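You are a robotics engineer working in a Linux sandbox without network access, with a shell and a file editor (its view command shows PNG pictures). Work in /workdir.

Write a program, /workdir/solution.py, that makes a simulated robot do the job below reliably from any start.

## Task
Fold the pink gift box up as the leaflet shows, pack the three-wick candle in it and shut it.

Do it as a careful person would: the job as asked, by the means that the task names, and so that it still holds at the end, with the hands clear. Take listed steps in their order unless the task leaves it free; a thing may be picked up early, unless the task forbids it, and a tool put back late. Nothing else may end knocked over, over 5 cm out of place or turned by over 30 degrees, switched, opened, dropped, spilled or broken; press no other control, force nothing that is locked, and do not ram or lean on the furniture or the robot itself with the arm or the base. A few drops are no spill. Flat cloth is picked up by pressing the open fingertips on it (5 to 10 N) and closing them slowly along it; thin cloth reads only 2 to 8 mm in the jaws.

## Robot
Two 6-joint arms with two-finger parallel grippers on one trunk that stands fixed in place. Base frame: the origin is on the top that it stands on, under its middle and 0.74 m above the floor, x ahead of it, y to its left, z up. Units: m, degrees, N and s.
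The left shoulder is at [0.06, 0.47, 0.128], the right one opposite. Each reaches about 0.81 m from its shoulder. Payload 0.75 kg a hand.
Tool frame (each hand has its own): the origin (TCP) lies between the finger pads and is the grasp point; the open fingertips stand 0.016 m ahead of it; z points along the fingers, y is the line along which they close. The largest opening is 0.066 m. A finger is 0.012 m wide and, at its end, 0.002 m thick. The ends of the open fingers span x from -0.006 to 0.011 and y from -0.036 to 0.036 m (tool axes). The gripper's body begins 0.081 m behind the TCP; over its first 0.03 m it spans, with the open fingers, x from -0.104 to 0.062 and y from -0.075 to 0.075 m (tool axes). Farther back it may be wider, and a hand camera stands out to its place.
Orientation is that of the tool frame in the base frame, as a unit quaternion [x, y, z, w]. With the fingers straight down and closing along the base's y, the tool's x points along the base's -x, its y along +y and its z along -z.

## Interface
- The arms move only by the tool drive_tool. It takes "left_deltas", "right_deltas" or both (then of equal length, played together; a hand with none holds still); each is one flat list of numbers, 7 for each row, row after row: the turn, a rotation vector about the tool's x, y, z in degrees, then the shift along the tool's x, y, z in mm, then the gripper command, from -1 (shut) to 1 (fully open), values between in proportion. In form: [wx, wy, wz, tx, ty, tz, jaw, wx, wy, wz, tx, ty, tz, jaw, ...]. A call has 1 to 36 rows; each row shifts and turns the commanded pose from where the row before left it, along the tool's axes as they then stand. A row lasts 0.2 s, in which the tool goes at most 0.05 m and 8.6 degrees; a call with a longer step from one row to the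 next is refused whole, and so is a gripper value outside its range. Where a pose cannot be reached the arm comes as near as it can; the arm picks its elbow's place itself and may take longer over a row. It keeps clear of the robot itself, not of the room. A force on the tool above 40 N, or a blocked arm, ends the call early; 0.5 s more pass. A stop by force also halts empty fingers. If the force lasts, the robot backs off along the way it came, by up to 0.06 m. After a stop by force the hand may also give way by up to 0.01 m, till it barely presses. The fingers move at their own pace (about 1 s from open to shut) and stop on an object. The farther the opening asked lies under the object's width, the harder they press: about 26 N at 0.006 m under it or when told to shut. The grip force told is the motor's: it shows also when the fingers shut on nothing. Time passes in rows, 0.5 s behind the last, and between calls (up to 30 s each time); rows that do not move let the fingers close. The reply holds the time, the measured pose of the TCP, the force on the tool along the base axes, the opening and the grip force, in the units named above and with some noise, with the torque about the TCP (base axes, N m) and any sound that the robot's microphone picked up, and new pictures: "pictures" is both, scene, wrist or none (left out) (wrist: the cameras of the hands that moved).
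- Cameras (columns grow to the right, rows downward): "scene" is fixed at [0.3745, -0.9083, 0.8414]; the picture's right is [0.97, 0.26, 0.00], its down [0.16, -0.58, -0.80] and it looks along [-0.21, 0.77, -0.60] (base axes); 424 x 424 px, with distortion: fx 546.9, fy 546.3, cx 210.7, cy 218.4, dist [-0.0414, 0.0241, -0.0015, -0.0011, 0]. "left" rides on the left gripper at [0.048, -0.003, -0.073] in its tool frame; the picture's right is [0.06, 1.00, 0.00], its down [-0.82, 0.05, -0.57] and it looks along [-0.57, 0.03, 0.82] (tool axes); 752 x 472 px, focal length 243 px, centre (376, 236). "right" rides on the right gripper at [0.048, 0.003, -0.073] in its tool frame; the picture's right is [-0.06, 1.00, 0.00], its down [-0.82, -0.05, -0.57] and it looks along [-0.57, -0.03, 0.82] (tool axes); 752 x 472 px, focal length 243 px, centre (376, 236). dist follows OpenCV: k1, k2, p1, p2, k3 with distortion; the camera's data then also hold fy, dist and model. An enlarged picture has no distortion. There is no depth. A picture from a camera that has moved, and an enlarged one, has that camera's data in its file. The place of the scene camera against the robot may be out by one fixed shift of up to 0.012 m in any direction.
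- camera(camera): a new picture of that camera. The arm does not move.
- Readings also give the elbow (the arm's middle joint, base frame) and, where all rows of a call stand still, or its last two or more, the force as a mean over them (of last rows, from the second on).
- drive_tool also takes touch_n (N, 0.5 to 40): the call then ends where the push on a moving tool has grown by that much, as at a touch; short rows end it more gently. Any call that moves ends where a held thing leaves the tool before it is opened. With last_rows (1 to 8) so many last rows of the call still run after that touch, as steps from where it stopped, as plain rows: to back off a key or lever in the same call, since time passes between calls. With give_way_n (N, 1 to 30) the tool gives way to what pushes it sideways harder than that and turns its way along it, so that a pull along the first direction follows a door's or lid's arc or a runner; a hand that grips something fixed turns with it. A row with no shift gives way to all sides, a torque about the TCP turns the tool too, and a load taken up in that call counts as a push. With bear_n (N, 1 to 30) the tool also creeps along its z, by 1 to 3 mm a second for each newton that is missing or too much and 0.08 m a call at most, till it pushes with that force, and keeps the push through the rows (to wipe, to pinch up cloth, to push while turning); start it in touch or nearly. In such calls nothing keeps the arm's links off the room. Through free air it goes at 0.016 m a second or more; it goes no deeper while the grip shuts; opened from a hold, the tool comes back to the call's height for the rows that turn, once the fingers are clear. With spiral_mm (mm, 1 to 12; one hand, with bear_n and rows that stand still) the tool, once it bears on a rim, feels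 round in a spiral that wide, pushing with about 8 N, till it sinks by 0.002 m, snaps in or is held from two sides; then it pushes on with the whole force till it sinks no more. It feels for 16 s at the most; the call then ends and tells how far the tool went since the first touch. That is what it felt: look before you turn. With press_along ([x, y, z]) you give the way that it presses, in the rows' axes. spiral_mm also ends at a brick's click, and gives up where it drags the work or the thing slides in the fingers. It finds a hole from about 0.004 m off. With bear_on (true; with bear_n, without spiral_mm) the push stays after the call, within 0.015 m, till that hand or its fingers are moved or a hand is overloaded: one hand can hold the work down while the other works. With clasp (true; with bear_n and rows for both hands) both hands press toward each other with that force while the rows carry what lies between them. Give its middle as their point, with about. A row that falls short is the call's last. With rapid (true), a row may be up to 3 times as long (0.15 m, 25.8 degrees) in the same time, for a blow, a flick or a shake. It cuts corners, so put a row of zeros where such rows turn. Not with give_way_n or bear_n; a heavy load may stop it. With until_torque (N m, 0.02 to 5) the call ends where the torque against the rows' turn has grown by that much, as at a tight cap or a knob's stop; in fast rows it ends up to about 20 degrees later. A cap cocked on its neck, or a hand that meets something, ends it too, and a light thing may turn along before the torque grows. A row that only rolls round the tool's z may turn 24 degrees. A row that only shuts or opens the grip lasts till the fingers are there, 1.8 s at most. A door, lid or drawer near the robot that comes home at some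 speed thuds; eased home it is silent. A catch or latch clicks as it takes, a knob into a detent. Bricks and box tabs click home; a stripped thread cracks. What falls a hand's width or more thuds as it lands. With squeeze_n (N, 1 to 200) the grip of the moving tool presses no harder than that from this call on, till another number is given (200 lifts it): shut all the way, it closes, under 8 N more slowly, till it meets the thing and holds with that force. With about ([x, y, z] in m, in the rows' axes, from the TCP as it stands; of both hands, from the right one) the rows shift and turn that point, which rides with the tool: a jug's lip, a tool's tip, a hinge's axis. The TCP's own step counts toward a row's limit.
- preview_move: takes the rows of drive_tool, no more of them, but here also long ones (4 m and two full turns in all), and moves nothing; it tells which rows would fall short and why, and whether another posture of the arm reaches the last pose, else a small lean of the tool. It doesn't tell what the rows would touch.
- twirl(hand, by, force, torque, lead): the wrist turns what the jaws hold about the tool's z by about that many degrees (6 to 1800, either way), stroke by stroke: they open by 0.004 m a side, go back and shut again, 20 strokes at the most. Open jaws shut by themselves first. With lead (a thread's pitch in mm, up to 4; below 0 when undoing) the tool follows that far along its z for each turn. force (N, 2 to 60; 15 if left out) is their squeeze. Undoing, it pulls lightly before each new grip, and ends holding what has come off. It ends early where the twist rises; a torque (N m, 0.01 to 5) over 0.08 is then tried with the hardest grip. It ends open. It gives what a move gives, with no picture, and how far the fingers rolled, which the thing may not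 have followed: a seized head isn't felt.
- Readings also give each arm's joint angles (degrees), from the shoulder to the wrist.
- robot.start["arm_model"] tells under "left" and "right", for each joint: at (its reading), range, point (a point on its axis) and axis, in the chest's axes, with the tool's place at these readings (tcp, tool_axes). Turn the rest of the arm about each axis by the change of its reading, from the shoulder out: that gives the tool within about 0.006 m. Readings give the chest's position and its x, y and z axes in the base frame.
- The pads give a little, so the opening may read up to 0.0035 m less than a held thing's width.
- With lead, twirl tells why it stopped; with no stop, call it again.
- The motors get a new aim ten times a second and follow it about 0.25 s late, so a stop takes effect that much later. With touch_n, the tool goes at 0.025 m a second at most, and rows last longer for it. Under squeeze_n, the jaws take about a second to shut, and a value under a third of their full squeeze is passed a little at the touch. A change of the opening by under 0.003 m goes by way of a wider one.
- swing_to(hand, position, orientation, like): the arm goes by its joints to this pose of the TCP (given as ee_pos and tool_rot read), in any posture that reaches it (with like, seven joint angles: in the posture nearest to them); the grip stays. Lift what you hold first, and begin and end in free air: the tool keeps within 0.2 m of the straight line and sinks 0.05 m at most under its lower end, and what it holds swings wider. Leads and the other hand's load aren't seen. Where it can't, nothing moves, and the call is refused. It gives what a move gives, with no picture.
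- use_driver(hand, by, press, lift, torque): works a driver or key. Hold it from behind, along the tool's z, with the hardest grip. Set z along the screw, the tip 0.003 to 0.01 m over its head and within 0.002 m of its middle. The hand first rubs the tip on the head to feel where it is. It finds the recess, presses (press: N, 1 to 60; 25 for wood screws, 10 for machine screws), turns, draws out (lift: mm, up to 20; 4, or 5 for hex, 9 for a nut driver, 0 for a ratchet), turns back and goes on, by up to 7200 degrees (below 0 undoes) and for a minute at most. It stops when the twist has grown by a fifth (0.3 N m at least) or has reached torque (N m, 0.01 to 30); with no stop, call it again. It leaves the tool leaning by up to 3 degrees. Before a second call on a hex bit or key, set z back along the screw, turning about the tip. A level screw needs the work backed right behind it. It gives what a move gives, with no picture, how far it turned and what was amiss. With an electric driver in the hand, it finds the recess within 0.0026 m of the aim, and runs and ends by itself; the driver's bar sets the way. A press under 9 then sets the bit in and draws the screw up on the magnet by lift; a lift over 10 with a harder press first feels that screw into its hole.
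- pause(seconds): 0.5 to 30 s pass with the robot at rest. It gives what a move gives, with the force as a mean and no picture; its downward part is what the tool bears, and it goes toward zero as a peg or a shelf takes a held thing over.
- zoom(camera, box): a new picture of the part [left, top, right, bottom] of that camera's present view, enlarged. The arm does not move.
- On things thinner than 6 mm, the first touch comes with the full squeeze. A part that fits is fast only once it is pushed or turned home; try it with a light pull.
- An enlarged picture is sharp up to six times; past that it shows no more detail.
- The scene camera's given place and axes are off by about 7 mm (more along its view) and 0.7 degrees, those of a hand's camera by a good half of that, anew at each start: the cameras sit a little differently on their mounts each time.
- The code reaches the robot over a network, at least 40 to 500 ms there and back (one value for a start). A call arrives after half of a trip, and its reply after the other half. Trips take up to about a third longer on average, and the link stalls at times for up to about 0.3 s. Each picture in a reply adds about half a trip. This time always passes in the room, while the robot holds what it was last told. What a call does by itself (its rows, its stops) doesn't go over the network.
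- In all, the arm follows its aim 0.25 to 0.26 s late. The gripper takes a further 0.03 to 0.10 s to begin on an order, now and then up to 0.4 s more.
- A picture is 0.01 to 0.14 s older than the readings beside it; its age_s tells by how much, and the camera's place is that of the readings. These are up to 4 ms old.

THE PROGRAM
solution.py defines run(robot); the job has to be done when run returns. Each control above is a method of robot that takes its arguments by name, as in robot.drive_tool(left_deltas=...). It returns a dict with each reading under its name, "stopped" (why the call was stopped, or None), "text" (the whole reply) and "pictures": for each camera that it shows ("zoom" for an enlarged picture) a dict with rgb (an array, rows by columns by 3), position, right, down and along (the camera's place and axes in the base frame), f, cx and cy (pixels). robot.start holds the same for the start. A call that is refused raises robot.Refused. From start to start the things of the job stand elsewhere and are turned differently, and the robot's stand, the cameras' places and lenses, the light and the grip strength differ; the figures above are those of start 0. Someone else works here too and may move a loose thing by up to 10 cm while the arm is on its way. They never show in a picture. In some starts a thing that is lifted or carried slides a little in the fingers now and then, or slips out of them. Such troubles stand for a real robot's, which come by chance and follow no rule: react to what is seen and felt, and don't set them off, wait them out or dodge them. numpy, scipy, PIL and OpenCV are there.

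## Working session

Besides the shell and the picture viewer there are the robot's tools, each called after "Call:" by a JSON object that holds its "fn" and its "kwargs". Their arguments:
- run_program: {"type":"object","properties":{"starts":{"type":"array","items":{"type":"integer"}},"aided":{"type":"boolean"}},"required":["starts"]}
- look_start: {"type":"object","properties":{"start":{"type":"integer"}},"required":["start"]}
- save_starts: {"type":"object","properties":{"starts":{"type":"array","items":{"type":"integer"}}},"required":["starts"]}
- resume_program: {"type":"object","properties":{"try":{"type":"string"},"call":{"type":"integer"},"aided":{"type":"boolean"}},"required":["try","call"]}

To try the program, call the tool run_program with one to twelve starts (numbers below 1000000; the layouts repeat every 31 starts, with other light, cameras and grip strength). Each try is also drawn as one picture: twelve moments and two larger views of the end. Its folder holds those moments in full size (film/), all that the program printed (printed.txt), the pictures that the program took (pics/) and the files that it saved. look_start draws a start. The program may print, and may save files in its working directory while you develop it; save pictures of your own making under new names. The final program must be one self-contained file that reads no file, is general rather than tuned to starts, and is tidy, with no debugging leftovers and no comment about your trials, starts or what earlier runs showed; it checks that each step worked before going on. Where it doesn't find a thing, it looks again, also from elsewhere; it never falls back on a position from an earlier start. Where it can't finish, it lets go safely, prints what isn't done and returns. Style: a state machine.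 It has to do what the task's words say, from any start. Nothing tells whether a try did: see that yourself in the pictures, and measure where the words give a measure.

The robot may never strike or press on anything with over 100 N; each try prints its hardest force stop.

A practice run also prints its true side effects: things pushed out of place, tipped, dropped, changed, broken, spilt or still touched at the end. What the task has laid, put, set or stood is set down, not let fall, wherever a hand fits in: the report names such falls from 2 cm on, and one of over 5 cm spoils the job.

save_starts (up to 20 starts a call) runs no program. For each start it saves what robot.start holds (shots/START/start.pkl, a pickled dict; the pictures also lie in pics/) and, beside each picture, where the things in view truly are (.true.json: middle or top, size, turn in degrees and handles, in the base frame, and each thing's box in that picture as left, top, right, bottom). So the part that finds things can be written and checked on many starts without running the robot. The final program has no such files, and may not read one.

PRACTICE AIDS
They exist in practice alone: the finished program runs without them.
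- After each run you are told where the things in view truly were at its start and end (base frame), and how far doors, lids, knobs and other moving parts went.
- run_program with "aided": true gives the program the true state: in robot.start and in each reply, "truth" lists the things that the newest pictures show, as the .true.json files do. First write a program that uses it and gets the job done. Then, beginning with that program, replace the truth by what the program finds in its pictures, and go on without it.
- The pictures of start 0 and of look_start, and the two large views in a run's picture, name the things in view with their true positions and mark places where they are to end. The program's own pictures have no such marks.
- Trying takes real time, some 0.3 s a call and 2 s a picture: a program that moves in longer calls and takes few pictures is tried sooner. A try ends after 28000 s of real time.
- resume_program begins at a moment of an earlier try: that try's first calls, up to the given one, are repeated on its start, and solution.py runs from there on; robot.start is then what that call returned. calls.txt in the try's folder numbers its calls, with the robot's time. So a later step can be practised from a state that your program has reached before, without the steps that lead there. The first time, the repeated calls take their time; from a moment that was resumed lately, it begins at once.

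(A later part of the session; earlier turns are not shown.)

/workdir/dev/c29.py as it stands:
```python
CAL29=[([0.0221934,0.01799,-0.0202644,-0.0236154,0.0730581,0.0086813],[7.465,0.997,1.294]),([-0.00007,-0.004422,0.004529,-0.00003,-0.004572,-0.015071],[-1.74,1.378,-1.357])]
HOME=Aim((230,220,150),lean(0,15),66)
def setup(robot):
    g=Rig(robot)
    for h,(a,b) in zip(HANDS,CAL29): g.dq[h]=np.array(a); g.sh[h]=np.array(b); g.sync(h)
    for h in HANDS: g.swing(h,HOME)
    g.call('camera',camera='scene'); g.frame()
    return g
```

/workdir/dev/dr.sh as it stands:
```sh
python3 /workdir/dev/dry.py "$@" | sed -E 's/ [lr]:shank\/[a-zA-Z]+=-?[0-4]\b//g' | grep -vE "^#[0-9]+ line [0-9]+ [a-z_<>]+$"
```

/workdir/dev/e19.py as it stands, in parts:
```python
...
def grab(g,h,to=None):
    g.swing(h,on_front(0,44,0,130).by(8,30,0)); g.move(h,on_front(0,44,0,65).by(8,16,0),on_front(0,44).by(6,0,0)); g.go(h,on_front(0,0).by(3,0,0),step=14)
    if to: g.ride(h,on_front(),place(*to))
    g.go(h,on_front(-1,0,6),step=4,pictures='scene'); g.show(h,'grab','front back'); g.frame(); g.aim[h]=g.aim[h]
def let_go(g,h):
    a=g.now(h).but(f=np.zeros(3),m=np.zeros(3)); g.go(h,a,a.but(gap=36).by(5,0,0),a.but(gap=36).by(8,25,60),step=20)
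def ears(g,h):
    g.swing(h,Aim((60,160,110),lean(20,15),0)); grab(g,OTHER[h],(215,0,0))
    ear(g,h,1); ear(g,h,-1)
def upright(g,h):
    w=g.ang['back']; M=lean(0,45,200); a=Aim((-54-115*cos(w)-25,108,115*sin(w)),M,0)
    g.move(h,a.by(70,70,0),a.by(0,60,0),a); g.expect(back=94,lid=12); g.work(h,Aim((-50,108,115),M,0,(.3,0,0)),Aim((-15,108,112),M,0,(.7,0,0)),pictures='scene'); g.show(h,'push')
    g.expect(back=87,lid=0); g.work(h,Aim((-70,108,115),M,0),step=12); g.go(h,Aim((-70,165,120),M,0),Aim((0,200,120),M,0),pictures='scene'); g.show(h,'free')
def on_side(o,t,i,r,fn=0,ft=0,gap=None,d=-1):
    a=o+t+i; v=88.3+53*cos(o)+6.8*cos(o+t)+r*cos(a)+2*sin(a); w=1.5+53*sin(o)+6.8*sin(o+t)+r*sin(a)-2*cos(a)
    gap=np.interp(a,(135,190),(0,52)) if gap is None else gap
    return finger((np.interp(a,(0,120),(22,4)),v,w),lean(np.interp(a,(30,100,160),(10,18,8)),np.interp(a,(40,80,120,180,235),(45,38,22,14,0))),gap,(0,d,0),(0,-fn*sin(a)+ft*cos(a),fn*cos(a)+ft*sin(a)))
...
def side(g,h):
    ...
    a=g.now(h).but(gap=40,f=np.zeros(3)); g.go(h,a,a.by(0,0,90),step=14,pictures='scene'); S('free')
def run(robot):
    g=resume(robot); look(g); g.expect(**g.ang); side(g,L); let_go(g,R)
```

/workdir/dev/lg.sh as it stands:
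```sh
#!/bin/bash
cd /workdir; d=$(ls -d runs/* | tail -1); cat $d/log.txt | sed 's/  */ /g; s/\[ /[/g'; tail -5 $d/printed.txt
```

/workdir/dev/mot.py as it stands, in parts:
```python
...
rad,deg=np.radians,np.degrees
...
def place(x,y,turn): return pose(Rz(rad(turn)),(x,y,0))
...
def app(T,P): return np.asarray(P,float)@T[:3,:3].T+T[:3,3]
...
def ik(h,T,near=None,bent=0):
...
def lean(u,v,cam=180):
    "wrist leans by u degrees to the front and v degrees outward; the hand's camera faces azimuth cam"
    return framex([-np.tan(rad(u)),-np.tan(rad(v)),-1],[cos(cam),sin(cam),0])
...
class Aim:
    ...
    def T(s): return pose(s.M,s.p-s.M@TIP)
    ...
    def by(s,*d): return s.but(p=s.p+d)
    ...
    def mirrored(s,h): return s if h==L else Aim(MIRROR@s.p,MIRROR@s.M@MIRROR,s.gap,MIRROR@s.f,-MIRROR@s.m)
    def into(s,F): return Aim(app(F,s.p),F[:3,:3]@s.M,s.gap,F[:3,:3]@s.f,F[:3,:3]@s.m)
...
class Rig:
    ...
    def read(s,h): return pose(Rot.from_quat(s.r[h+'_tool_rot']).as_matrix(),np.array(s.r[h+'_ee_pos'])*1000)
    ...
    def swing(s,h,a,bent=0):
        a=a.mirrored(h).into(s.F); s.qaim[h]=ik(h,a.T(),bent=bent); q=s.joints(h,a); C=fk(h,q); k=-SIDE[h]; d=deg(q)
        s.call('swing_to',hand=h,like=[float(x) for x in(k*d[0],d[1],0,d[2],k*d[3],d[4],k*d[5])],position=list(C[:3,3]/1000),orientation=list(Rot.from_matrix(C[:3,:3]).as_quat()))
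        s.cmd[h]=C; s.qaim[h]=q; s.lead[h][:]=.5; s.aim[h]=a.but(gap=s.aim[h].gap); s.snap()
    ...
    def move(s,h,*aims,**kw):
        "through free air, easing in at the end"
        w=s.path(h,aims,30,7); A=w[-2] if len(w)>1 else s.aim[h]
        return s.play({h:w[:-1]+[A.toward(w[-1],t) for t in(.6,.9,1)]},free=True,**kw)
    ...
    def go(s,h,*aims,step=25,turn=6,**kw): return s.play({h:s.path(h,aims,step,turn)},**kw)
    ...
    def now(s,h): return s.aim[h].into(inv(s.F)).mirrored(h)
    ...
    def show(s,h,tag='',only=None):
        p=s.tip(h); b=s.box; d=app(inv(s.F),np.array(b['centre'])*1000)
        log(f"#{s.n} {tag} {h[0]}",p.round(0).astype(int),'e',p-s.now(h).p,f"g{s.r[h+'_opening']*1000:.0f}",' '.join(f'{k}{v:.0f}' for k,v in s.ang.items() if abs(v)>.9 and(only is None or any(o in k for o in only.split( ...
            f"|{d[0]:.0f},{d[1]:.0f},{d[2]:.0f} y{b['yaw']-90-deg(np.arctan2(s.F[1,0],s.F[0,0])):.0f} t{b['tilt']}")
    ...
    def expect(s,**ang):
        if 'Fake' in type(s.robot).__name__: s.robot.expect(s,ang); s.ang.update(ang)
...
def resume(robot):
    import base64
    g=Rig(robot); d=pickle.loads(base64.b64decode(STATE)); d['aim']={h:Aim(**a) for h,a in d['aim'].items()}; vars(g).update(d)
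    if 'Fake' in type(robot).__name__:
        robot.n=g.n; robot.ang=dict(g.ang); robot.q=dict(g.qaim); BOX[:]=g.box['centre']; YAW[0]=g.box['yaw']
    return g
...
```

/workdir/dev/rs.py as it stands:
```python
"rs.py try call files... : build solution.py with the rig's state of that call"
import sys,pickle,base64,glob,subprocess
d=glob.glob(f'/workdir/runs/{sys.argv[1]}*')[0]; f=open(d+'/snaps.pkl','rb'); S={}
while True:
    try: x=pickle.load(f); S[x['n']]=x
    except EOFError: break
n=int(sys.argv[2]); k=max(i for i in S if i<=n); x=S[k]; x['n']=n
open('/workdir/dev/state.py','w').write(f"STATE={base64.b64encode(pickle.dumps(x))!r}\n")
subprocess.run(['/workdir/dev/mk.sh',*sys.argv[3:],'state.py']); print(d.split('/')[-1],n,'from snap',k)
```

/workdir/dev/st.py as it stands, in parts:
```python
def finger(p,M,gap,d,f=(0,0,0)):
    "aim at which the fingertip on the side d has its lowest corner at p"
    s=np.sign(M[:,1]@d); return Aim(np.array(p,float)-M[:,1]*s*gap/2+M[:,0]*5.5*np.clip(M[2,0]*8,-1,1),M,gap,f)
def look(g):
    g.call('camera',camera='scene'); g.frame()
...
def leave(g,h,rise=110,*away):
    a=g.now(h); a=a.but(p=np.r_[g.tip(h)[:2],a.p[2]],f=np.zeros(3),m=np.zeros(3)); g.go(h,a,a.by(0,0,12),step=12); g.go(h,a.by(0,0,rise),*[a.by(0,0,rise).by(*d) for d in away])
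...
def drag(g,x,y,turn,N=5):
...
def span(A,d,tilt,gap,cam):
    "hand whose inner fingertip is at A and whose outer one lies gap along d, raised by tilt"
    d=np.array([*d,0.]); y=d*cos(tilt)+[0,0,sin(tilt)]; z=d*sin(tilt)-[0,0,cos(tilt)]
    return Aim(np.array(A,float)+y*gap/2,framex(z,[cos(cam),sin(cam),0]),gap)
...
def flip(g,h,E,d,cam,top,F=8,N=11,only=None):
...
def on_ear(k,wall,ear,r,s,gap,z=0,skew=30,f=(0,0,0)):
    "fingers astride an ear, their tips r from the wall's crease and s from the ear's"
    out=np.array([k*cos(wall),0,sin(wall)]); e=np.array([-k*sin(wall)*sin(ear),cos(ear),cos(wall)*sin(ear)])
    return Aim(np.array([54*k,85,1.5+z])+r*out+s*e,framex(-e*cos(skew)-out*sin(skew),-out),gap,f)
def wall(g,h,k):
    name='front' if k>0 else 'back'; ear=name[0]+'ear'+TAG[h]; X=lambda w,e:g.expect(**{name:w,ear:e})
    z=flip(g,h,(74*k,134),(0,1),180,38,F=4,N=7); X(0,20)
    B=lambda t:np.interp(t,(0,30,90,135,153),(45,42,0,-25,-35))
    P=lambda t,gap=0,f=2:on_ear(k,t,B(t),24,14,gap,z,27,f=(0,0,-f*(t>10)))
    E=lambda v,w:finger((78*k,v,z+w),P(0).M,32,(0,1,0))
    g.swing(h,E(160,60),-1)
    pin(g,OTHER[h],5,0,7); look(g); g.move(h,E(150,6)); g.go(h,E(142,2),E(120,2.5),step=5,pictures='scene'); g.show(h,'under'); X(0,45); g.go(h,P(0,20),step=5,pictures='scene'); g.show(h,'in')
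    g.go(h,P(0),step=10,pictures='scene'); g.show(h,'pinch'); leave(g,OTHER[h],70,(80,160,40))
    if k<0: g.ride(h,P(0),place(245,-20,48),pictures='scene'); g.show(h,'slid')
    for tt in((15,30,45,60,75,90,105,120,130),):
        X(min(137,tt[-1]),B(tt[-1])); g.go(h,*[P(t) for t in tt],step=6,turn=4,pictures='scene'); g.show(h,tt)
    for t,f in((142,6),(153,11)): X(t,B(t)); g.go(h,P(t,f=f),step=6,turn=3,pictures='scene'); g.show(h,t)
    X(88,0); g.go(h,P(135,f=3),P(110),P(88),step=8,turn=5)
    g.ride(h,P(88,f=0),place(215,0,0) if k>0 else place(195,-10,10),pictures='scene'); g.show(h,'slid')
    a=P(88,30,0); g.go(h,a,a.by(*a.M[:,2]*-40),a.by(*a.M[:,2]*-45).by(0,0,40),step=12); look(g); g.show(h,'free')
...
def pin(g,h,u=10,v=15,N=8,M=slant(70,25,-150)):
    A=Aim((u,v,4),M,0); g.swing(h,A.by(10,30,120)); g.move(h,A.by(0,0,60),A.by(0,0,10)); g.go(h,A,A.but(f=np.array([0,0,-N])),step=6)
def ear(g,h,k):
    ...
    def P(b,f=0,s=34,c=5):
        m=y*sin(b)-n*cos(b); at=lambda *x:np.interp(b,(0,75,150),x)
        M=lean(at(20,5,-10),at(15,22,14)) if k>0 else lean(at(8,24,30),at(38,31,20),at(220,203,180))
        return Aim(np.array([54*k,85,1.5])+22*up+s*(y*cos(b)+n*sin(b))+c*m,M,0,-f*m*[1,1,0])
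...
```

Call:
{"fn": "resume_program", "kwargs": {"try": "055_start29", "call": 113, "aided": true}}

```text
start 29: the program crashed; ended at 245 s after 1 calls; force stops 0; side effects: none; picture: runs/056_start29/film.png
truly, at the start (base frame, m): pink gift box middle [0.222, -0.014, 0.002], turned 89.0 degrees; three-wick candle middle [0.108, 0.269, 0.017], turned 28.0 degrees; pink gift box inside top [0.218, -0.014, 0.003], turned 89.0 degrees; pink gift box left front ear middle [0.3, -0.123, 0.002], turned to -0.0 degrees (shut 90.0, open 0.0); pink gift box front wall middle [0.302, -0.014, 0.002], turned to 0.0 degrees (shut 90.0, open 0.0); pink gift box left outer wall middle [0.22, -0.129, 0.002], turned to -0.0 degrees (shut 90.0, open 0.0); pink gift box left wall top middle [0.22, -0.158, 0.002], turned to 0.0 degrees (shut 90.0, open 0.0); pink gift box right front ear middle [0.302, 0.094, 0.002], turned to -0.0 degrees (shut 90.0, open 0.0); pink gift box left inner wall middle [0.22, -0.188, 0.002], turned to 0.0 degrees (shut 90.0, open 0.0); pink gift box left back ear middle [0.141, -0.121, 0.002], turned to 0.0 degrees (shut 90.0, open 0.0); pink gift box right outer wall middle [0.223, 0.101, 0.002], turned to -0.0 degrees (shut 90.0, open 0.0); pink gift box back wall middle [0.141, -0.013, 0.002], turned to -0.0 degrees (shut 90.0, open 0.0); pink gift box right inner wall middle [0.223, 0.161, 0.002], turned to 0.0 degrees (shut 90.0, open 0.0); pink gift box right wall top middle [0.223, 0.131, 0.002], turned to 0.0 degrees (shut 90.0, open 0.0); pink gift box right back ear middle [0.143, 0.096, 0.002], turned to 0.0 degrees (shut 90.0, open 0.0); pink gift box left lid wing middle [0.06, -0.108, 0.002], turned to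 0.0 degrees (shut 90.0, open 0.0)
truly, at the end (base frame, m): pink gift box middle [0.156, 0.084, 0.002], turned 143.0 degrees; three-wick candle middle [0.108, 0.269, 0.017], turned 28.0 degrees; pink gift box inside top [0.154, 0.08, 0.003], turned 143.0 degrees; pink gift box left inner wall middle [0.296, -0.021, 0.002], turned to -0.0 degrees (shut 90.0, open 0.0); pink gift box left wall top middle [0.272, -0.003, 0.002], turned to 0.6 degrees (shut 90.0, open 0.0); pink gift box left back ear middle [0.205, -0.032, 0.025], turned to -6.3 degrees (shut 90.0, open 0.0); pink gift box left outer wall middle [0.248, 0.015, 0.002], turned to 0.0 degrees (shut 90.0, open 0.0); pink gift box left lid wing middle [0.185, -0.039, 0.105], turned to 1.2 degrees (shut 90.0, open 0.0); pink gift box left front ear middle [0.291, 0.082, 0.002], turned to 0.0 degrees (shut 90.0, open 0.0); pink gift box front wall middle [0.204, 0.148, 0.002], turned to 0.0 degrees (shut 90.0, open 0.0); pink gift box right front ear middle [0.117, 0.212, 0.002], turned to 0.2 degrees (shut 90.0, open 0.0); pink gift box back wall middle [0.12, 0.035, 0.027], turned to 75.0 degrees (shut 90.0, open 0.0); pink gift box lid middle [0.108, 0.019, 0.103], turned to 0.2 degrees (shut 90.0, open 0.0); pink gift box right outer wall middle [0.064, 0.152, 0.002], turned to 0.0 degrees (shut 90.0, open 0.0); pink gift box right wall top middle [0.04, 0.17, 0.002], turned to 0.5 degrees (shut 90.0, open 0.0); pink gift box right lid wing middle [0.031, 0.076, 0.104], turned to 0.2 degrees (shut 90.0, open 0.0)
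truly, parts that move: pink gift box left front ear turns from 90 (shut) to 0 (open) degrees: -0 at the start, -0 to 2.5 on the way, 0 at the end; pink gift box front wall turns from 90 (shut) to 0 (open) degrees: 0 at the start, 0 to 0.5 on the way, 0 at the end; pink gift box left outer wall turns from 90 (shut) to 0 (open) degrees: -0 at the start, -0 to 2.8 on the way, 0 at the end; pink gift box left wall top turns from 90 (shut) to 0 (open) degrees: 0 at the start, 0 to 1.7 on the way, 0.6 at the end; pink gift box right front ear turns from 90 (shut) to 0 (open) degrees: -0 at the start, -0 to 0.2 on the way, 0.2 at the end; pink gift box left inner wall turns from 90 (shut) to 0 (open) degrees: 0 at the start, 0 to 0 on the way, -0 at the end; pink gift box left back ear turns from 90 (shut) to 0 (open) degrees: 0 at the start, -32.6 to 45.6 on the way, -6.3 at the end; pink gift box right outer wall turns from 90 (shut) to 0 (open) degrees: -0 at the start, -0.2 to 0.2 on the way, 0 at the end
Traceback (most recent call last):
  File "solution.py", line 360, in run
    g=resume(robot); look(g); g.expect(**g.ang); side(g,L); let_go(g,R)
                                                 ~~~~^^^^^
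  File "solution.py", line 347, in side
    a=ramp(0,19,16); g.move(h,a.by(0,28,80),a.by(0,28,4)); g.go(o,on_front(30).by(-4,0,0),step=8,pictures='scene'); S('tilted'); g.go(h,a,step=6,pictures='scene'); S('under')
  File "solution.py", line 342, in ramp
    M=on_side(o,0,0).M; return finger(np.array([22,88.3+110*cos(o),110*sin(o)+z])+M[:,2]*s,M,50,(0,1,0))
      ~~~~~~~^^^^^^^
TypeError: on_side() missing 1 required positional argument: 'r'
```

```bash
cd /workdir/dev; ./lg.sh
```

```text
    a=ramp(0,19,16); g.move(h,a.by(0,28,80),a.by(0,28,4)); g.go(o,on_front(30).by(-4,0,0),step=8,pictures='scene'); S('tilted'); g.go(h,a,step=6,pictures='scene'); S('under')
  File "solution.py", line 342, in ramp
    M=on_side(o,0,0).M; return finger(np.array([22,88.3+110*cos(o),110*sin(o)+z])+M[:,2]*s,M,50,(0,1,0))
      ~~~~~~~^^^^^^^
TypeError: on_side() missing 1 required positional argument: 'r'
cat: runs/056_start29/log.txt: No such file or directory
```

```bash
cd /workdir/dev; python3 - <<'EOF'
s=open('e19.py').read()
s=s.replace("M=on_side(o,0,0).M","M=on_side(o,0,0,0).M")
a=s.index('def run')
s=s[:a]+'''def run(robot):
    g=resume(robot); look(g); g.expect(**g.ang); g.swing(L,Aim((60,200,130),lean(10,10),66))
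    wall(g,R,-1); wall(g,R,1)
    ears(g,R); let_go(g,L); ears(g,L); upright(g,L); side(g,L); let_go(g,R)
'''
open('e19.py','w').write(s)
s=open('st.py').read()
s=s.replace("(45,42,0,-25,-35)","(50,45,0,-25,-35)").replace("((142,6),(153,11))","((142,5),(151,8))").replace("place(195,-10,10)","place(205,10,12)")
open('st.py','w').write(s)
EOF
python3 rs.py 032 11 mot.py geo.py c29.py st.py e19.py; ./dr.sh q | tail -32
```

```text
032_start29 11 from snap 10
  swing left [ -71.  -20.  128.   -6.   55. -107.]
  swing right [ 58.   9. 106.   6.  64.  17.]
  swing right [  34.   -4.  138. -108.  -40.  -51.]
  swing left [ -72.    5.  105.    2.   41. -152.]
#41 line 277 wall r:cam/innerR=8
#42 line 278 wall r:cam/innerR=8
  swing right [56. 21. 88.  4. 67. 43.]
#54 line 256 flip r:straight=39
  swing right [  34.   27.   93. -135.  -81.  177.]
  swing left [ -66.    5.  106.  -16.   46. -108.]
#61 line 271 wall r:lim5=1
#62 line 271 wall r:lim5=1
#63 line 271 wall r:lim5=-1
#64 line 272 wall r:lim5=-1
#68 line 275 wall r:lim5=2
#70 line 276 wall r:d405/wingR=4
#71 line 277 wall r:cam/innerR=8
#72 line 278 wall r:cam/innerR=8
  swing right [ 41.  10. 101.  24.  76.  32.]
  swing left [ -57.    4.  105.  -16.   47. -138.]
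  swing left [-44.   8. 104. -23.  71. -32.]
  swing right [ 54.   6. 102.  18.  53. 137.]
#109 line 335 upright r:rail/lid=3 r:rail/wingR=3
#110 line 336 upright l:shank/wingL=-6
#119 line 351 side Lrail/Rcam=10
#120 line 352 side Lrail/Rcam=14
calls 131 time 266
```

```bash
cd /workdir/dev; cat > t.py <<'EOF'
exec(open('mot.py').read()); exec(open('geo.py').read()); exec(open('st.py').read())
B=lambda t:np.interp(t,(0,30,90,135,153),(50,45,0,-25,-35))
def scan(k,st,h=R):
    F=place(*st); P=lambda t:on_ear(k,t,B(t),24,14,0,0,27)
    W=[P(0).by(0,60,60),P(0).by(0,40,0)]+[P(t) for t in(0,15,30,45,60,75,90,105,120,135,151)]+[P(88).by(*P(88).M[:,2]*-45).by(0,0,40)]
    q=None;Q=[]
    for a in W:
        q=ik(h,a.mirrored(h).into(F).T(),q,bent=-1 if q is None else 0); Q.append(deg(q))
    Q=np.array(Q); q=None;Q2=[]
    for t in(0,20,38):
        q=ik(h,span((74*k,75,3),(0,1),t,60,180).mirrored(h).into(F).T(),q); Q2.append(deg(q))
    Q2=np.array(Q2)
    print(k,st,'el',Q[:,2].min().round(),Q[:,2].max().round(),'q4',Q[:,3].min().round(),Q[:,3].max().round(),'q5',Q[:,4].min().round(),Q[:,4].max().round(),'q6',Q[:,5].min().round(),Q[:,5].max().round(),'| flip el',Q2[:,2].min().round(),'q5',Q2[:,4].max().round(),'ear x',app(F,(74*k,-134,0))[0].round())
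for st in[(195,-10,10),(195,-10,0),(195,-10,-10),(180,-20,0),(180,-20,-15),(200,-30,0),(200,0,-15),(180,0,-25),(222,-14,0)]: scan(1,st)
for st in[(245,-20,48),(245,0,55),(250,20,60),(235,30,65),(260,-40,40)]: scan(-1,st)
EOF
python3 t.py
```

```text
1 (195, -10, 10) el 96.0 137.0 q4 -135.0 -74.0 q5 -79.0 -29.0 q6 -30.0 173.0 | flip el 60.0 q5 105.0 ear x 291.0
1 (195, -10, 0) el 109.0 145.0 q4 -130.0 -45.0 q5 -70.0 -23.0 q6 -45.0 174.0 | flip el 64.0 q5 105.0 ear x 269.0
1 (195, -10, -10) el 121.0 155.0 q4 -123.0 -3.0 q5 -61.0 -20.0 q6 -72.0 175.0 | flip el 69.0 q5 105.0 ear x 245.0
1 (180, -20, 0) el 113.0 149.0 q4 -129.0 -40.0 q5 -69.0 -23.0 q6 -49.0 173.0 | flip el 70.0 q5 103.0 ear x 254.0
1 (180, -20, -15) el 130.0 161.0 q4 -120.0 26.0 q5 -56.0 -17.0 q6 -90.0 176.0 | flip el 77.0 q5 102.0 ear x 217.0
1 (200, -30, 0) el 111.0 147.0 q4 -131.0 -50.0 q5 -71.0 -25.0 q6 -44.0 172.0 | flip el 71.0 q5 102.0 ear x 274.0
1 (200, 0, -15) el 124.0 156.0 q4 -120.0 20.0 q5 -56.0 -18.0 q6 -87.0 178.0 | flip el 67.0 q5 106.0 ear x 237.0
1 (180, 0, -25) el 137.0 160.0 q4 -110.0 64.0 q5 -47.0 -5.0 q6 -178.0 165.0 | flip el 75.0 q5 103.0 ear x 190.0
1 (222, -14, 0) el 104.0 141.0 q4 -131.0 -56.0 q5 -73.0 -24.0 q6 -38.0 174.0 | flip el 61.0 q5 106.0 ear x 296.0
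-1 (245, -20, 48) el 90.0 135.0 q4 -135.0 -98.0 q5 -91.0 -41.0 q6 -71.0 123.0 | flip el 98.0 q5 77.0 ear x 295.0
-1 (245, 0, 55) el 76.0 126.0 q4 -138.0 -107.0 q5 -97.0 -45.0 q6 -66.0 125.0 | flip el 95.0 q5 74.0 ear x 312.0
-1 (250, 20, 60) el 61.0 117.0 q4 -139.0 -113.0 q5 -103.0 -49.0 q6 -62.0 128.0 | flip el 90.0 q5 73.0 ear x 329.0
-1 (235, 30, 65) el 53.0 112.0 q4 -141.0 -116.0 q5 -107.0 -52.0 q6 -61.0 129.0 | flip el 90.0 q5 71.0 ear x 325.0
-1 (260, -40, 40) el 99.0 142.0 q4 -133.0 -88.0 q5 -86.0 -37.0 q6 -75.0 122.0 | flip el 100.0 q5 79.0 ear x 289.0
```

```bash
cd /workdir/dev; cat > e20.py <<'EOF'
def wall(g,h,k):
    name='front' if k>0 else 'back'; ear=name[0]+'ear'+TAG[h]; X=lambda w,e:g.expect(**{name:w,ear:e}); o=OTHER[h]
    z=flip(g,h,(74*k,134),(0,1),180,38,F=4.5,N=8); X(0,20)
    B=lambda t:np.interp(t,(0,30,90,135,153),(48,43,0,-25,-35))
    P=lambda t,gap=0,f=2:on_ear(k,t,B(t),24,14,gap,z,24,f=(0,0,-f*(t>10)))
    E=lambda v,w:finger((78*k,v,z+w),P(0).M,32,(0,1,0))
    g.swing(h,E(160,60),-1)
    if k>0: pin(g,o,5,0,7); look(g)
    g.move(h,E(150,6)); g.go(h,E(142,2),E(120,2.5),step=5,pictures='scene'); g.show(h,'under'); X(0,45); g.go(h,P(0,20),step=5,pictures='scene'); g.show(h,'in')
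    g.go(h,P(0),step=10,pictures='scene'); g.show(h,'pinch')
    if k>0: leave(g,o,70,(20,160,40))
    else: let_go(g,o); g.go(o,g.now(o).by(60,110,40))
    for tt in((15,30,45,60,75,90,105,120,130),):
        X(min(137,tt[-1]),B(tt[-1])); g.go(h,*[P(t) for t in tt],step=6,turn=4,pictures='scene'); g.show(h,tt)
    for t,f in((142,5),(151,8)): X(t,B(t)); g.go(h,P(t,f=f),step=6,turn=3,pictures='scene'); g.show(h,t)
    X(88,0); g.go(h,P(135,f=3),P(110),P(88),step=8,turn=5)
    a=P(88,30,0); g.go(h,a,a.by(*a.M[:,2]*-40),a.by(*a.M[:,2]*-45).by(0,0,40),step=12); look(g); g.show(h,'free')
def run(robot):
    g=setup(robot); drag(g,190,-10,8)
    wall(g,R,1); g.swing(R,Aim((40,190,130),lean(10,10),66)); grab(g,L,(245,-20,48)); wall(g,R,-1)
    ears(g,R); let_go(g,L); ears(g,L); upright(g,L); side(g,L); let_go(g,R)
EOF
./mk.sh mot.py geo.py c29.py st.py e19.py e20.py; ./dr.sh q | tail -42
```

```text
  swing left [-51. -19. 123.  -9.  60. -46.]
  swing right [ 48. -17. 121.  11.  66.  45.]
  swing left [-64.   3. 104.  -3.  62. -62.]
  swing right [ 62.  -1. 109.   4.  66.  61.]
  swing right [56. 15. 98.  4. 64. 47.]
  swing right [  31.   18.  108. -131.  -73.  172.]
  swing left [ -68.    8.  101.  -17.   47. -106.]
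#28 line 371 wall r:lim5=6
#29 line 371 wall r:lim5=8
#30 line 371 wall r:lim5=6
#31 line 372 wall r:lim5=6
#35 line 376 wall r:cam/table=8
#38 line 378 wall r:cam/table=8 r:cam/innerR=5
#39 line 379 wall r:cam/table=8
  swing right [ 45.   0. 107.  14.  76.  33.]
  swing left [ -64.    0.  110.  -10.   43. -155.]
#45 line 326 grab l:lim5=-3 l:jump=-353
  swing right [ 53.  11. 103.   6.  66.   3.]
#55 line 365 wall Lcam/Rd405=13
#56 line 256 flip Lcam/Rd405=10
  swing right [  26.    7.  125. -120.  -55.  -52.]
#66 line 376 wall r:cam/table=8
#69 line 378 wall r:cam/table=8 r:cam/innerR=5
#70 line 379 wall r:cam/table=8
  swing right [ 43.  61.  13.  15. 126.   0.]
  swing left [-75.   0. 110.  18.  46. 139.]
#76 line 326 grab l:lim5=-5 l:jump=-352
#78 line 292 ear r:jump=-19 r:straight=27
  swing left [-44.   8. 104. -23.  71. -32.]
  swing right [ 54.   6. 102.  18.  53. 137.]
#106 line 335 upright r:rail/lid=3 r:rail/wingR=3
#107 line 336 upright l:shank/wingL=-6
#116 line 351 side Lrail/Rcam=10
#117 line 352 side Lrail/Rcam=14
calls 128 time 286
```

```bash
cd /workdir/dev; python3 - <<'EOF'
s=open('e20.py').read()
s=s.replace("gap,z,24,f","gap,z,26.5-k/2,f").replace("    if k>0: pin(g,o,5,0,7); look(g)\n","    pin(g,o,5,0,7); look(g)\n").replace("""    if k>0: leave(g,o,70,(20,160,40))
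    else: let_go(g,o); g.go(o,g.now(o).by(60,110,40))
""","    leave(g,o,90,(40,160,40))\n")
a=s.index('def run')
s=s[:a]+'''def run(robot):
    g=setup(robot); drag(g,190,-10,8)
    wall(g,R,1); grab(g,R,(245,-20,48)); let_go(g,R); look(g); wall(g,R,-1)
    grab(g,R,(215,0,0)); g.swing(L,Aim((60,160,110),lean(20,15),0)); ear(g,L,1); ear(g,L,-1); let_go(g,R)
    ears(g,R); upright(g,R); side(g,R); let_go(g,L)
    g.swing(L,Aim((30,200,120),lean(10,40),0)); grab(g,R,(215,0,0)); side(g,L); let_go(g,R)
'''
open('e20.py','w').write(s)
EOF
./mk.sh mot.py geo.py c29.py st.py e19.py e20.py; ./dr.sh q | tail -42
```

```text
  swing left [-51. -19. 123.  -9.  60. -46.]
  swing right [ 48. -17. 121.  11.  66.  45.]
  swing left [-64.   3. 104.  -3.  62. -62.]
  swing right [ 62.  -1. 109.   4.  66.  61.]
  swing right [56. 15. 98.  4. 64. 47.]
  swing right [  31.   19.  106. -131.  -75.  172.]
  swing left [ -68.    8.  101.  -17.   47. -106.]
#28 line 371 wall r:lim5=6
#29 line 371 wall r:lim5=7
#30 line 371 wall r:lim5=6
#31 line 372 wall r:lim5=6
#35 line 375 wall r:cam/table=12
#38 line 377 wall r:cam/table=12 r:cam/innerR=7
#39 line 378 wall r:cam/table=12
  swing right [ 55.   6. 102.  21.  55. 128.]
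  swing right [ 53.  11. 103.   6.  66.   3.]
  swing right [  26.    6.  128. -116.  -53.  -55.]
  swing left [ -73.    9.  100.    7.   43. -163.]
#69 line 224 leave l:lim5=3
  swing right [48. 35. 57. 25. 88. 90.]
  swing left [-44.   8. 104. -23.  71. -32.]
  swing right [ 41.  10. 101.  24.  76.  32.]
  swing left [ -57.    4.  105.  -16.   47. -138.]
#111 line 335 upright l:rail/lid=3 l:rail/wingL=3
#112 line 336 upright r:shank/wingR=-6
#121 line 351 side Lcam/Rrail=9 Lcam/Rf+=11
#122 line 352 side Lcam/Rrail=11
  swing left [-34. -14. 135. -47.  50.  -3.]
  swing right [ 54.   6. 102.  18.  53. 137.]
#147 line 351 side Lrail/Rcam=10
#148 line 352 side Lrail/Rcam=14
calls 159 time 351
```

Call:
{"fn": "run_program", "kwargs": {"starts": [29], "aided": true}}

```text
start 29: the program ran to its end; ended at 380 s after 169 calls; force stops 5, the hardest at 52 N; side effects: none; picture: runs/057_start29/film.png
truly, at the start (base frame, m): pink gift box middle [0.222, -0.014, 0.002], turned 89.0 degrees; three-wick candle middle [0.108, 0.269, 0.017], turned 28.0 degrees; pink gift box inside top [0.218, -0.014, 0.003], turned 89.0 degrees; pink gift box left front ear middle [0.3, -0.123, 0.002], turned to -0.0 degrees (shut 90.0, open 0.0); pink gift box front wall middle [0.302, -0.014, 0.002], turned to 0.0 degrees (shut 90.0, open 0.0); pink gift box left outer wall middle [0.22, -0.129, 0.002], turned to -0.0 degrees (shut 90.0, open 0.0); pink gift box left wall top middle [0.22, -0.158, 0.002], turned to 0.0 degrees (shut 90.0, open 0.0); pink gift box right front ear middle [0.302, 0.094, 0.002], turned to -0.0 degrees (shut 90.0, open 0.0); pink gift box left inner wall middle [0.22, -0.188, 0.002], turned to 0.0 degrees (shut 90.0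, open 0.0); pink gift box left back ear middle [0.141, -0.121, 0.002], turned to 0.0 degrees (shut 90.0, open 0.0); pink gift box right outer wall middle [0.223, 0.101, 0.002], turned to -0.0 degrees (shut 90.0, open 0.0); pink gift box back wall middle [0.141, -0.013, 0.002], turned to -0.0 degrees (shut 90.0, open 0.0); pink gift box right inner wall middle [0.223, 0.161, 0.002], turned to 0.0 degrees (shut 90.0, open 0.0); pink gift box right wall top middle [0.223, 0.131, 0.002], turned to 0.0 degrees (shut 90.0, open 0.0); pink gift box right back ear middle [0.143, 0.096, 0.002], turned to 0.0 degrees (shut 90.0, open 0.0); pink gift box left lid wing middle [0.06, -0.108, 0.002], turned to 0.0 degrees (shut 90.0, open 0.0)
truly, at the end (base frame, m): pink gift box middle [0.218, -0.014, 0.002], turned 93.0 degrees; three-wick candle middle [0.108, 0.269, 0.017], turned 28.0 degrees; pink gift box inside top [0.214, -0.014, 0.003], turned 93.0 degrees; pink gift box right inner wall middle [0.212, 0.087, 0.064], turned to 64.8 degrees (shut 90.0, open 0.0); pink gift box left front ear middle [0.258, -0.098, 0.03], turned to 86.3 degrees (shut 90.0, open 0.0); pink gift box right wall top middle [0.211, 0.108, 0.046], turned to 30.8 degrees (shut 90.0, open 0.0); pink gift box left inner wall middle [0.225, -0.128, 0.068], turned to 36.7 degrees (shut 90.0, open 0.0); pink gift box right front ear middle [0.248, 0.076, 0.03], turned to 82.2 degrees (shut 90.0, open 0.0); pink gift box right lid wing middle [0.127, 0.077, 0.103], turned to 0.1 degrees (shut 90.0, open 0.0); pink gift box right outer wall middle [0.212, 0.091, 0.022], turned to 50.2 degrees (shut 90.0, open 0.0); pink gift box right back ear middle [0.172, 0.075, 0.032], turned to 72.7 degrees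 (shut 90.0, open 0.0); pink gift box front wall middle [0.276, -0.011, 0.027], turned to 80.8 degrees (shut 90.0, open 0.0); pink gift box left wall top middle [0.225, -0.14, 0.042], turned to 38.8 degrees (shut 90.0, open 0.0); pink gift box left outer wall middle [0.224, -0.121, 0.02], turned to 44.4 degrees (shut 90.0, open 0.0); pink gift box left back ear middle [0.183, -0.108, 0.032], turned to 74.4 degrees (shut 90.0, open 0.0); pink gift box lid middle [0.133, -0.019, 0.102], turned to 0.4 degrees (shut 90.0, open 0.0)
truly, parts that move: pink gift box left front ear turns from 90 (shut) to 0 (open) degrees: -0 at the start, -29.1 to 166.7 on the way, 86.3 at the end; pink gift box front wall turns from 90 (shut) to 0 (open) degrees: 0 at the start, 0 to 143.8 on the way, 80.8 at the end; pink gift box left outer wall turns from 90 (shut) to 0 (open) degrees: -0 at the start, -0.1 to 90.5 on the way, 44.4 at the end; pink gift box left wall top turns from 90 (shut) to 0 (open) degrees: 0 at the start, 0 to 81 on the way, 38.8 at the end; pink gift box right front ear turns from 90 (shut) to 0 (open) degrees: -0 at the start, -15.7 to 159.2 on the way, 82.2 at the end; pink gift box left inner wall turns from 90 (shut) to 0 (open) degrees: 0 at the start, 0 to 74 on the way, 36.7 at the end; pink gift box left back ear turns from 90 (shut) to 0 (open) degrees: 0 at the start, -33.3 to 118.2 on the way, 74.4 at the end; pink gift box right outer wall turns from 90 (shut) to 0 (open) degrees: -0 at the start, -0.5 to 90.5 on the way, 50.2 at the end
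```

```bash
cd /workdir/dev; ./lg.sh | grep -E "STOP| F |SOUND"; ./lg.sh | grep -E "top [lr]|grab|151";  ./lg.sh | sed -n '/push/,$p'
```

```text
 #29 F r [-5. -22. 17.]
 #135 F r [-10. -14. 27.]
STOPPED 136 stopped in row 3 (right hand): the force on the tool passed its limit at 40 N (the readings are from after the stop); the commanded pose is now the measured one
STOPPED 137 stopped in row 9 (right hand): the force on the tool passed its limit at 40 N (the readings are from after the stop); the commanded pose is now the measured one
STOPPED 138 stopped in row 10 (right hand): the force on the tool passed its limit at 45 N (the readings are from after the stop); the commanded pose is now the measured one
STOPPED 139 stopped in row 11 (right hand): the force on the tool passed its limit at 42 N (the readings are from after the stop); the commanded pose is now the measured one
 #140 F r [-4. 5. 37.]
STOPPED 142 stopped in row 2 (right hand): the force on the tool passed its limit at 52 N (the readings are from after the stop); the commanded pose is now the measured one
 #153 F r [2. -0. 30.]
 #165 F l [8. -30. 9.]
 #166 F l [8. -30. 9.]
#20 top r [72 96 14] e [-2.1 -0.7 -4.3] g39 fearR13 |-2,3,2 y0 t0
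#29 top r [72 99 18] e [-1.6 3. 0. ] g50 fearR58 |-2,-1,2 y0 t0
#47 151 r [37 95 21] e [0.7 -1.1 2.8] g3 fearL-16 fearR-29 front144 |-2,-2,2 y3 t0
#55 grab r [53 42 26] e [-0.6 3.6 -2.2] g2 front90 |-1,-5,2 y-0 t0
#65 top r [-79 95 19] e [-5.4 -2. -0.6] g56 fearL-4 front80 topR1 bearR47 wingR1 |1,-1,2 y-1 t0
#83 151 r [-39 99 21] e [-2.3 2. 2.2] g2 fearL-4 front80 topR1 bearR-33 back144 wingR1 |-2,-3,2 y1 t1
#91 grab r [53 40 25] e [-0.8 2. -3. ] g2 front90 back72 |-1,-3,2 y1 t0
#109 grab l [54 40 27] e [-0.4 1.6 -1.7] g2 front89 back64 |-3,0,2 y1 t0
#149 grab r [58 38 38] e [3.7 -0. 9. ] g2 front90 back76 |4,-8,2 y2 t0
#151 tilted l [15 196 23] e [-0.3 0.1 -1.4] g49 fearL82 front82 bearL72 back75 |-1,-8,9 y1 t8
#121 push r [-13 108 111] e [2.2 0.4 -0.8] g0 fearL82 fearR86 front93 bearL72 topR1 bearR-1 back93 wingR38 lid7 |1,5,4 y-2 t3
#123 free r [0 199 120] e [-0.2 -0.7 -0.1] g0 fearL82 fearR86 front90 bearL72 topR1 bearR-1 back78 wingR16 lid1 |1,4,2 y-2 t0
#125 tilted r [17 196 24] e [0.8 -0. -0.4] g50 fearR86 front75 topR1 bearR-1 back75 |-7,1,16 y0 t15
#126 under r [17 168 21] e [1.4 0.1 0.1] g50 fearR86 front74 topR1 bearR-1 back75 |-7,0,17 y0 t15
#127 down r [18 155 65] e [2.1 1.7 -1. ] g50 fearR86 front89 outerR22 topR7 innerR6 bearR-1 back74 |-5,4,2 y0 t1
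#128 (86, 8, 7, 34, 1) r [2 72 106] e [0.2 1.6 -0.2] g40 fearR89 front89 outerR83 topR6 innerR6 bearR-1 back71 |-6,5,2 y-1 t0
#129 (90, 50, 9, 36, 2) r [-1 34 87] e [0.5 -0.3 0.9] g40 fearR90 front88 outerR90 topR39 innerR13 bearR-1 back71 |-6,5,2 y-1 t0
#130 (90, 70, 10, 37, 2) r [-1 27 70] e [0.6 0.4 -0.7] g40 fearR90 front89 outerR90 topR62 innerR16 bearR-1 back71 |-6,5,2 y-1 t0
#131 (90, 90, 10, 38, 2) r [0 26 54] e [1.8 1.3 -0.9] g40 fearR90 front89 outerR90 topR55 innerR53 bearR-1 back71 |-6,5,2 y-1 t0
#132 back r [7 165 99] e [-0.2 0.1 0.9] g0 fearR86 front89 outerR50 topR30 innerR25 bearR-1 back71 |-6,5,2 y-1 t0
#133 (86, 70, 6, 34, 1) r [0 67 66] e [1.5 0.4 -0.7] g25 fearR89 front89 outerR82 topR47 innerR35 bearR-1 back70 |-6,5,2 y-1 t0
#134 (90, 90, 12, 36, 2) r [0 67 62] e [1.5 -4.7 17.5] g52 fearR87 front89 outerR66 topR73 innerR28 bearR-1 back71 |-6,5,2 y-1 t0
 #135 F r [-10. -14. 27.]
#135 (90, 90, 30, 38, 2) r [0 68 60] e [1.4 -5.2 24.6] g52 fearR87 front89 outerR64 topR81 innerR18 bearR-1 back71 |-6,5,2 y-1 t0
STOPPED 136 stopped in row 3 (right hand): the force on the tool passed its limit at 40 N (the readings are from after the stop); the commanded pose is now the measured one
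#136 (48, 40) r [0 66 59] e [-0. 0. 0.] g46 fearR88 front89 outerR70 topR78 innerR22 bearR-1 back70 |-6,5,2 y-1 t0
STOPPED 137 stopped in row 9 (right hand): the force on the tool passed its limit at 40 N (the readings are from after the stop); the commanded pose is now the measured one
#137 (64, 29) r [1 66 60] e [-0. 0. 0.] g48 fearR87 front89 outerR60 topR69 innerR36 bearR-1 back71 |-6,5,2 y-1 t0
STOPPED 138 stopped in row 10 (right hand): the force on the tool passed its limit at 45 N (the readings are from after the stop); the commanded pose is now the measured one
#138 (76, 20) r [1 65 62] e [-0. -0. 0.] g20 fearR87 front89 outerR61 topR70 innerR35 bearR-1 back71 |-6,5,2 y-1 t0
STOPPED 139 stopped in row 11 (right hand): the force on the tool passed its limit at 42 N (the readings are from after the stop); the commanded pose is now the measured one
#139 (90, 10) r [1 63 60] e [-0. 0. 0.] g12 fearR88 front89 outerR68 topR53 innerR55 bearR-1 back71 |-6,5,2 y-1 t0
 #140 F r [-4. 5. 37.]
#140 (90, 0) r [2 65 57] e [3.2 -20.7 41.7] g0 fearR88 front89 outerR73 topR38 innerR73 bearR-1 back72 |-6,5,2 y-1 t0
STOPPED 142 stopped in row 2 (right hand): the force on the tool passed its limit at 52 N (the readings are from after the stop); the commanded pose is now the measured one
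#142 free r [1 63 58] e [0. 0. 0.] g0 fearR88 front89 outerR73 topR48 innerR61 bearR92 back72 |-6,4,2 y0 t0
#149 grab r [58 38 38] e [3.7 -0. 9. ] g2 front90 back76 |4,-8,2 y2 t0
#151 tilted l [15 196 23] e [-0.3 0.1 -1.4] g49 fearL82 front82 bearL72 back75 |-1,-8,9 y1 t8
#152 under l [16 168 22] e [-0.1 0.5 1.5] g49 fearL82 front82 bearL72 back75 |-0,-8,10 y1 t9
 #153 F r [2. -0. 30.]
#153 down l [17 155 65] e [0.9 0.8 -0.9] g49 innerL8 topL10 outerL19 fearL82 front87 bearL72 back74 |-2,-8,2 y1 t0
#154 (86, 8, 7, 34, 1) l [0 71 104] e [-1.1 0.7 -1.8] g40 innerL5 topL6 outerL81 fearL89 front88 bearL72 back71 |-2,-8,2 y1 t0
#155 (90, 50, 9, 36, 2) l [-1 35 86] e [0.1 0.9 -0.5] g40 innerL13 topL35 outerL90 fearL90 front88 bearL94 back71 |-2,-7,2 y2 t0
#156 (90, 70, 10, 37, 2) l [-2 28 70] e [-0.1 1.6 -0.8] g40 innerL13 topL62 outerL89 fearL89 front88 bearL97 back71 |-2,-7,2 y2 t0
#157 (90, 90, 10, 38, 2) l [-2 26 55] e [-0.1 1.9 0.5] g40 innerL47 topL57 outerL90 fearL90 front88 bearL99 back71 |-1,-7,2 y2 t0
#158 back l [7 166 99] e [-0.2 1.4 0.8] g0 innerL22 topL30 outerL49 fearL85 front89 bearL99 back71 |-1,-7,2 y2 t0
#159 (86, 70, 6, 34, 1) l [-2 67 65] e [-0.2 0.8 -1.4] g25 innerL34 topL50 outerL79 fearL88 front88 bearL99 back70 |-1,-7,2 y2 t0
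#160 (90, 90, 12, 36, 2) l [-1 72 45] e [0. 0.7 -0.1] g52 innerL60 topL51 outerL84 fearL89 front89 bearL99 back70 |-1,-7,2 y2 t0
#161 (90, 90, 30, 38, 2) l [-1 76 34] e [0.6 2.3 -1.6] g52 innerL92 topL40 outerL88 fearL89 front89 bearL89 back70 |-1,-7,2 y2 t0
#162 (48, 40) l [-1 70 31] e [0.5 -2.9 4.4] g41 innerL98 topL39 outerL88 fearL89 front89 bearL89 back71 |-1,-7,2 y2 t0
#163 (64, 29) l [-1 67 30] e [0.1 -9.2 9.7] g30 innerL104 topL36 outerL89 fearL89 front89 bearL89 back71 |-1,-7,2 y2 t0
#164 (76, 20) l [-1 69 30] e [0.3 -11. 13. ] g26 innerL111 topL33 outerL89 fearL89 front89 bearL89 back71 |-1,-7,2 y2 t0
 #165 F l [8. -30. 9.]
#165 (90, 10) l [-1 70 30] e [0. -15.3 14.7] g25 innerL112 topL33 outerL89 fearL90 front90 bearL89 back72 |-1,-6,2 y2 t0
 #166 F l [8. -30. 9.]
#166 (90, 0) l [-1 71 30] e [0. -15. 14.7] g24 innerL112 topL34 outerL89 fearL90 front90 bearL89 back72 |-1,-6,2 y2 t0
#168 free l [0 87 100] e [1.4 1.4 -5.4] g40 innerL65 topL31 outerL51 fearL86 front90 bearL73 back73 |-1,-6,2 y2 t0
```

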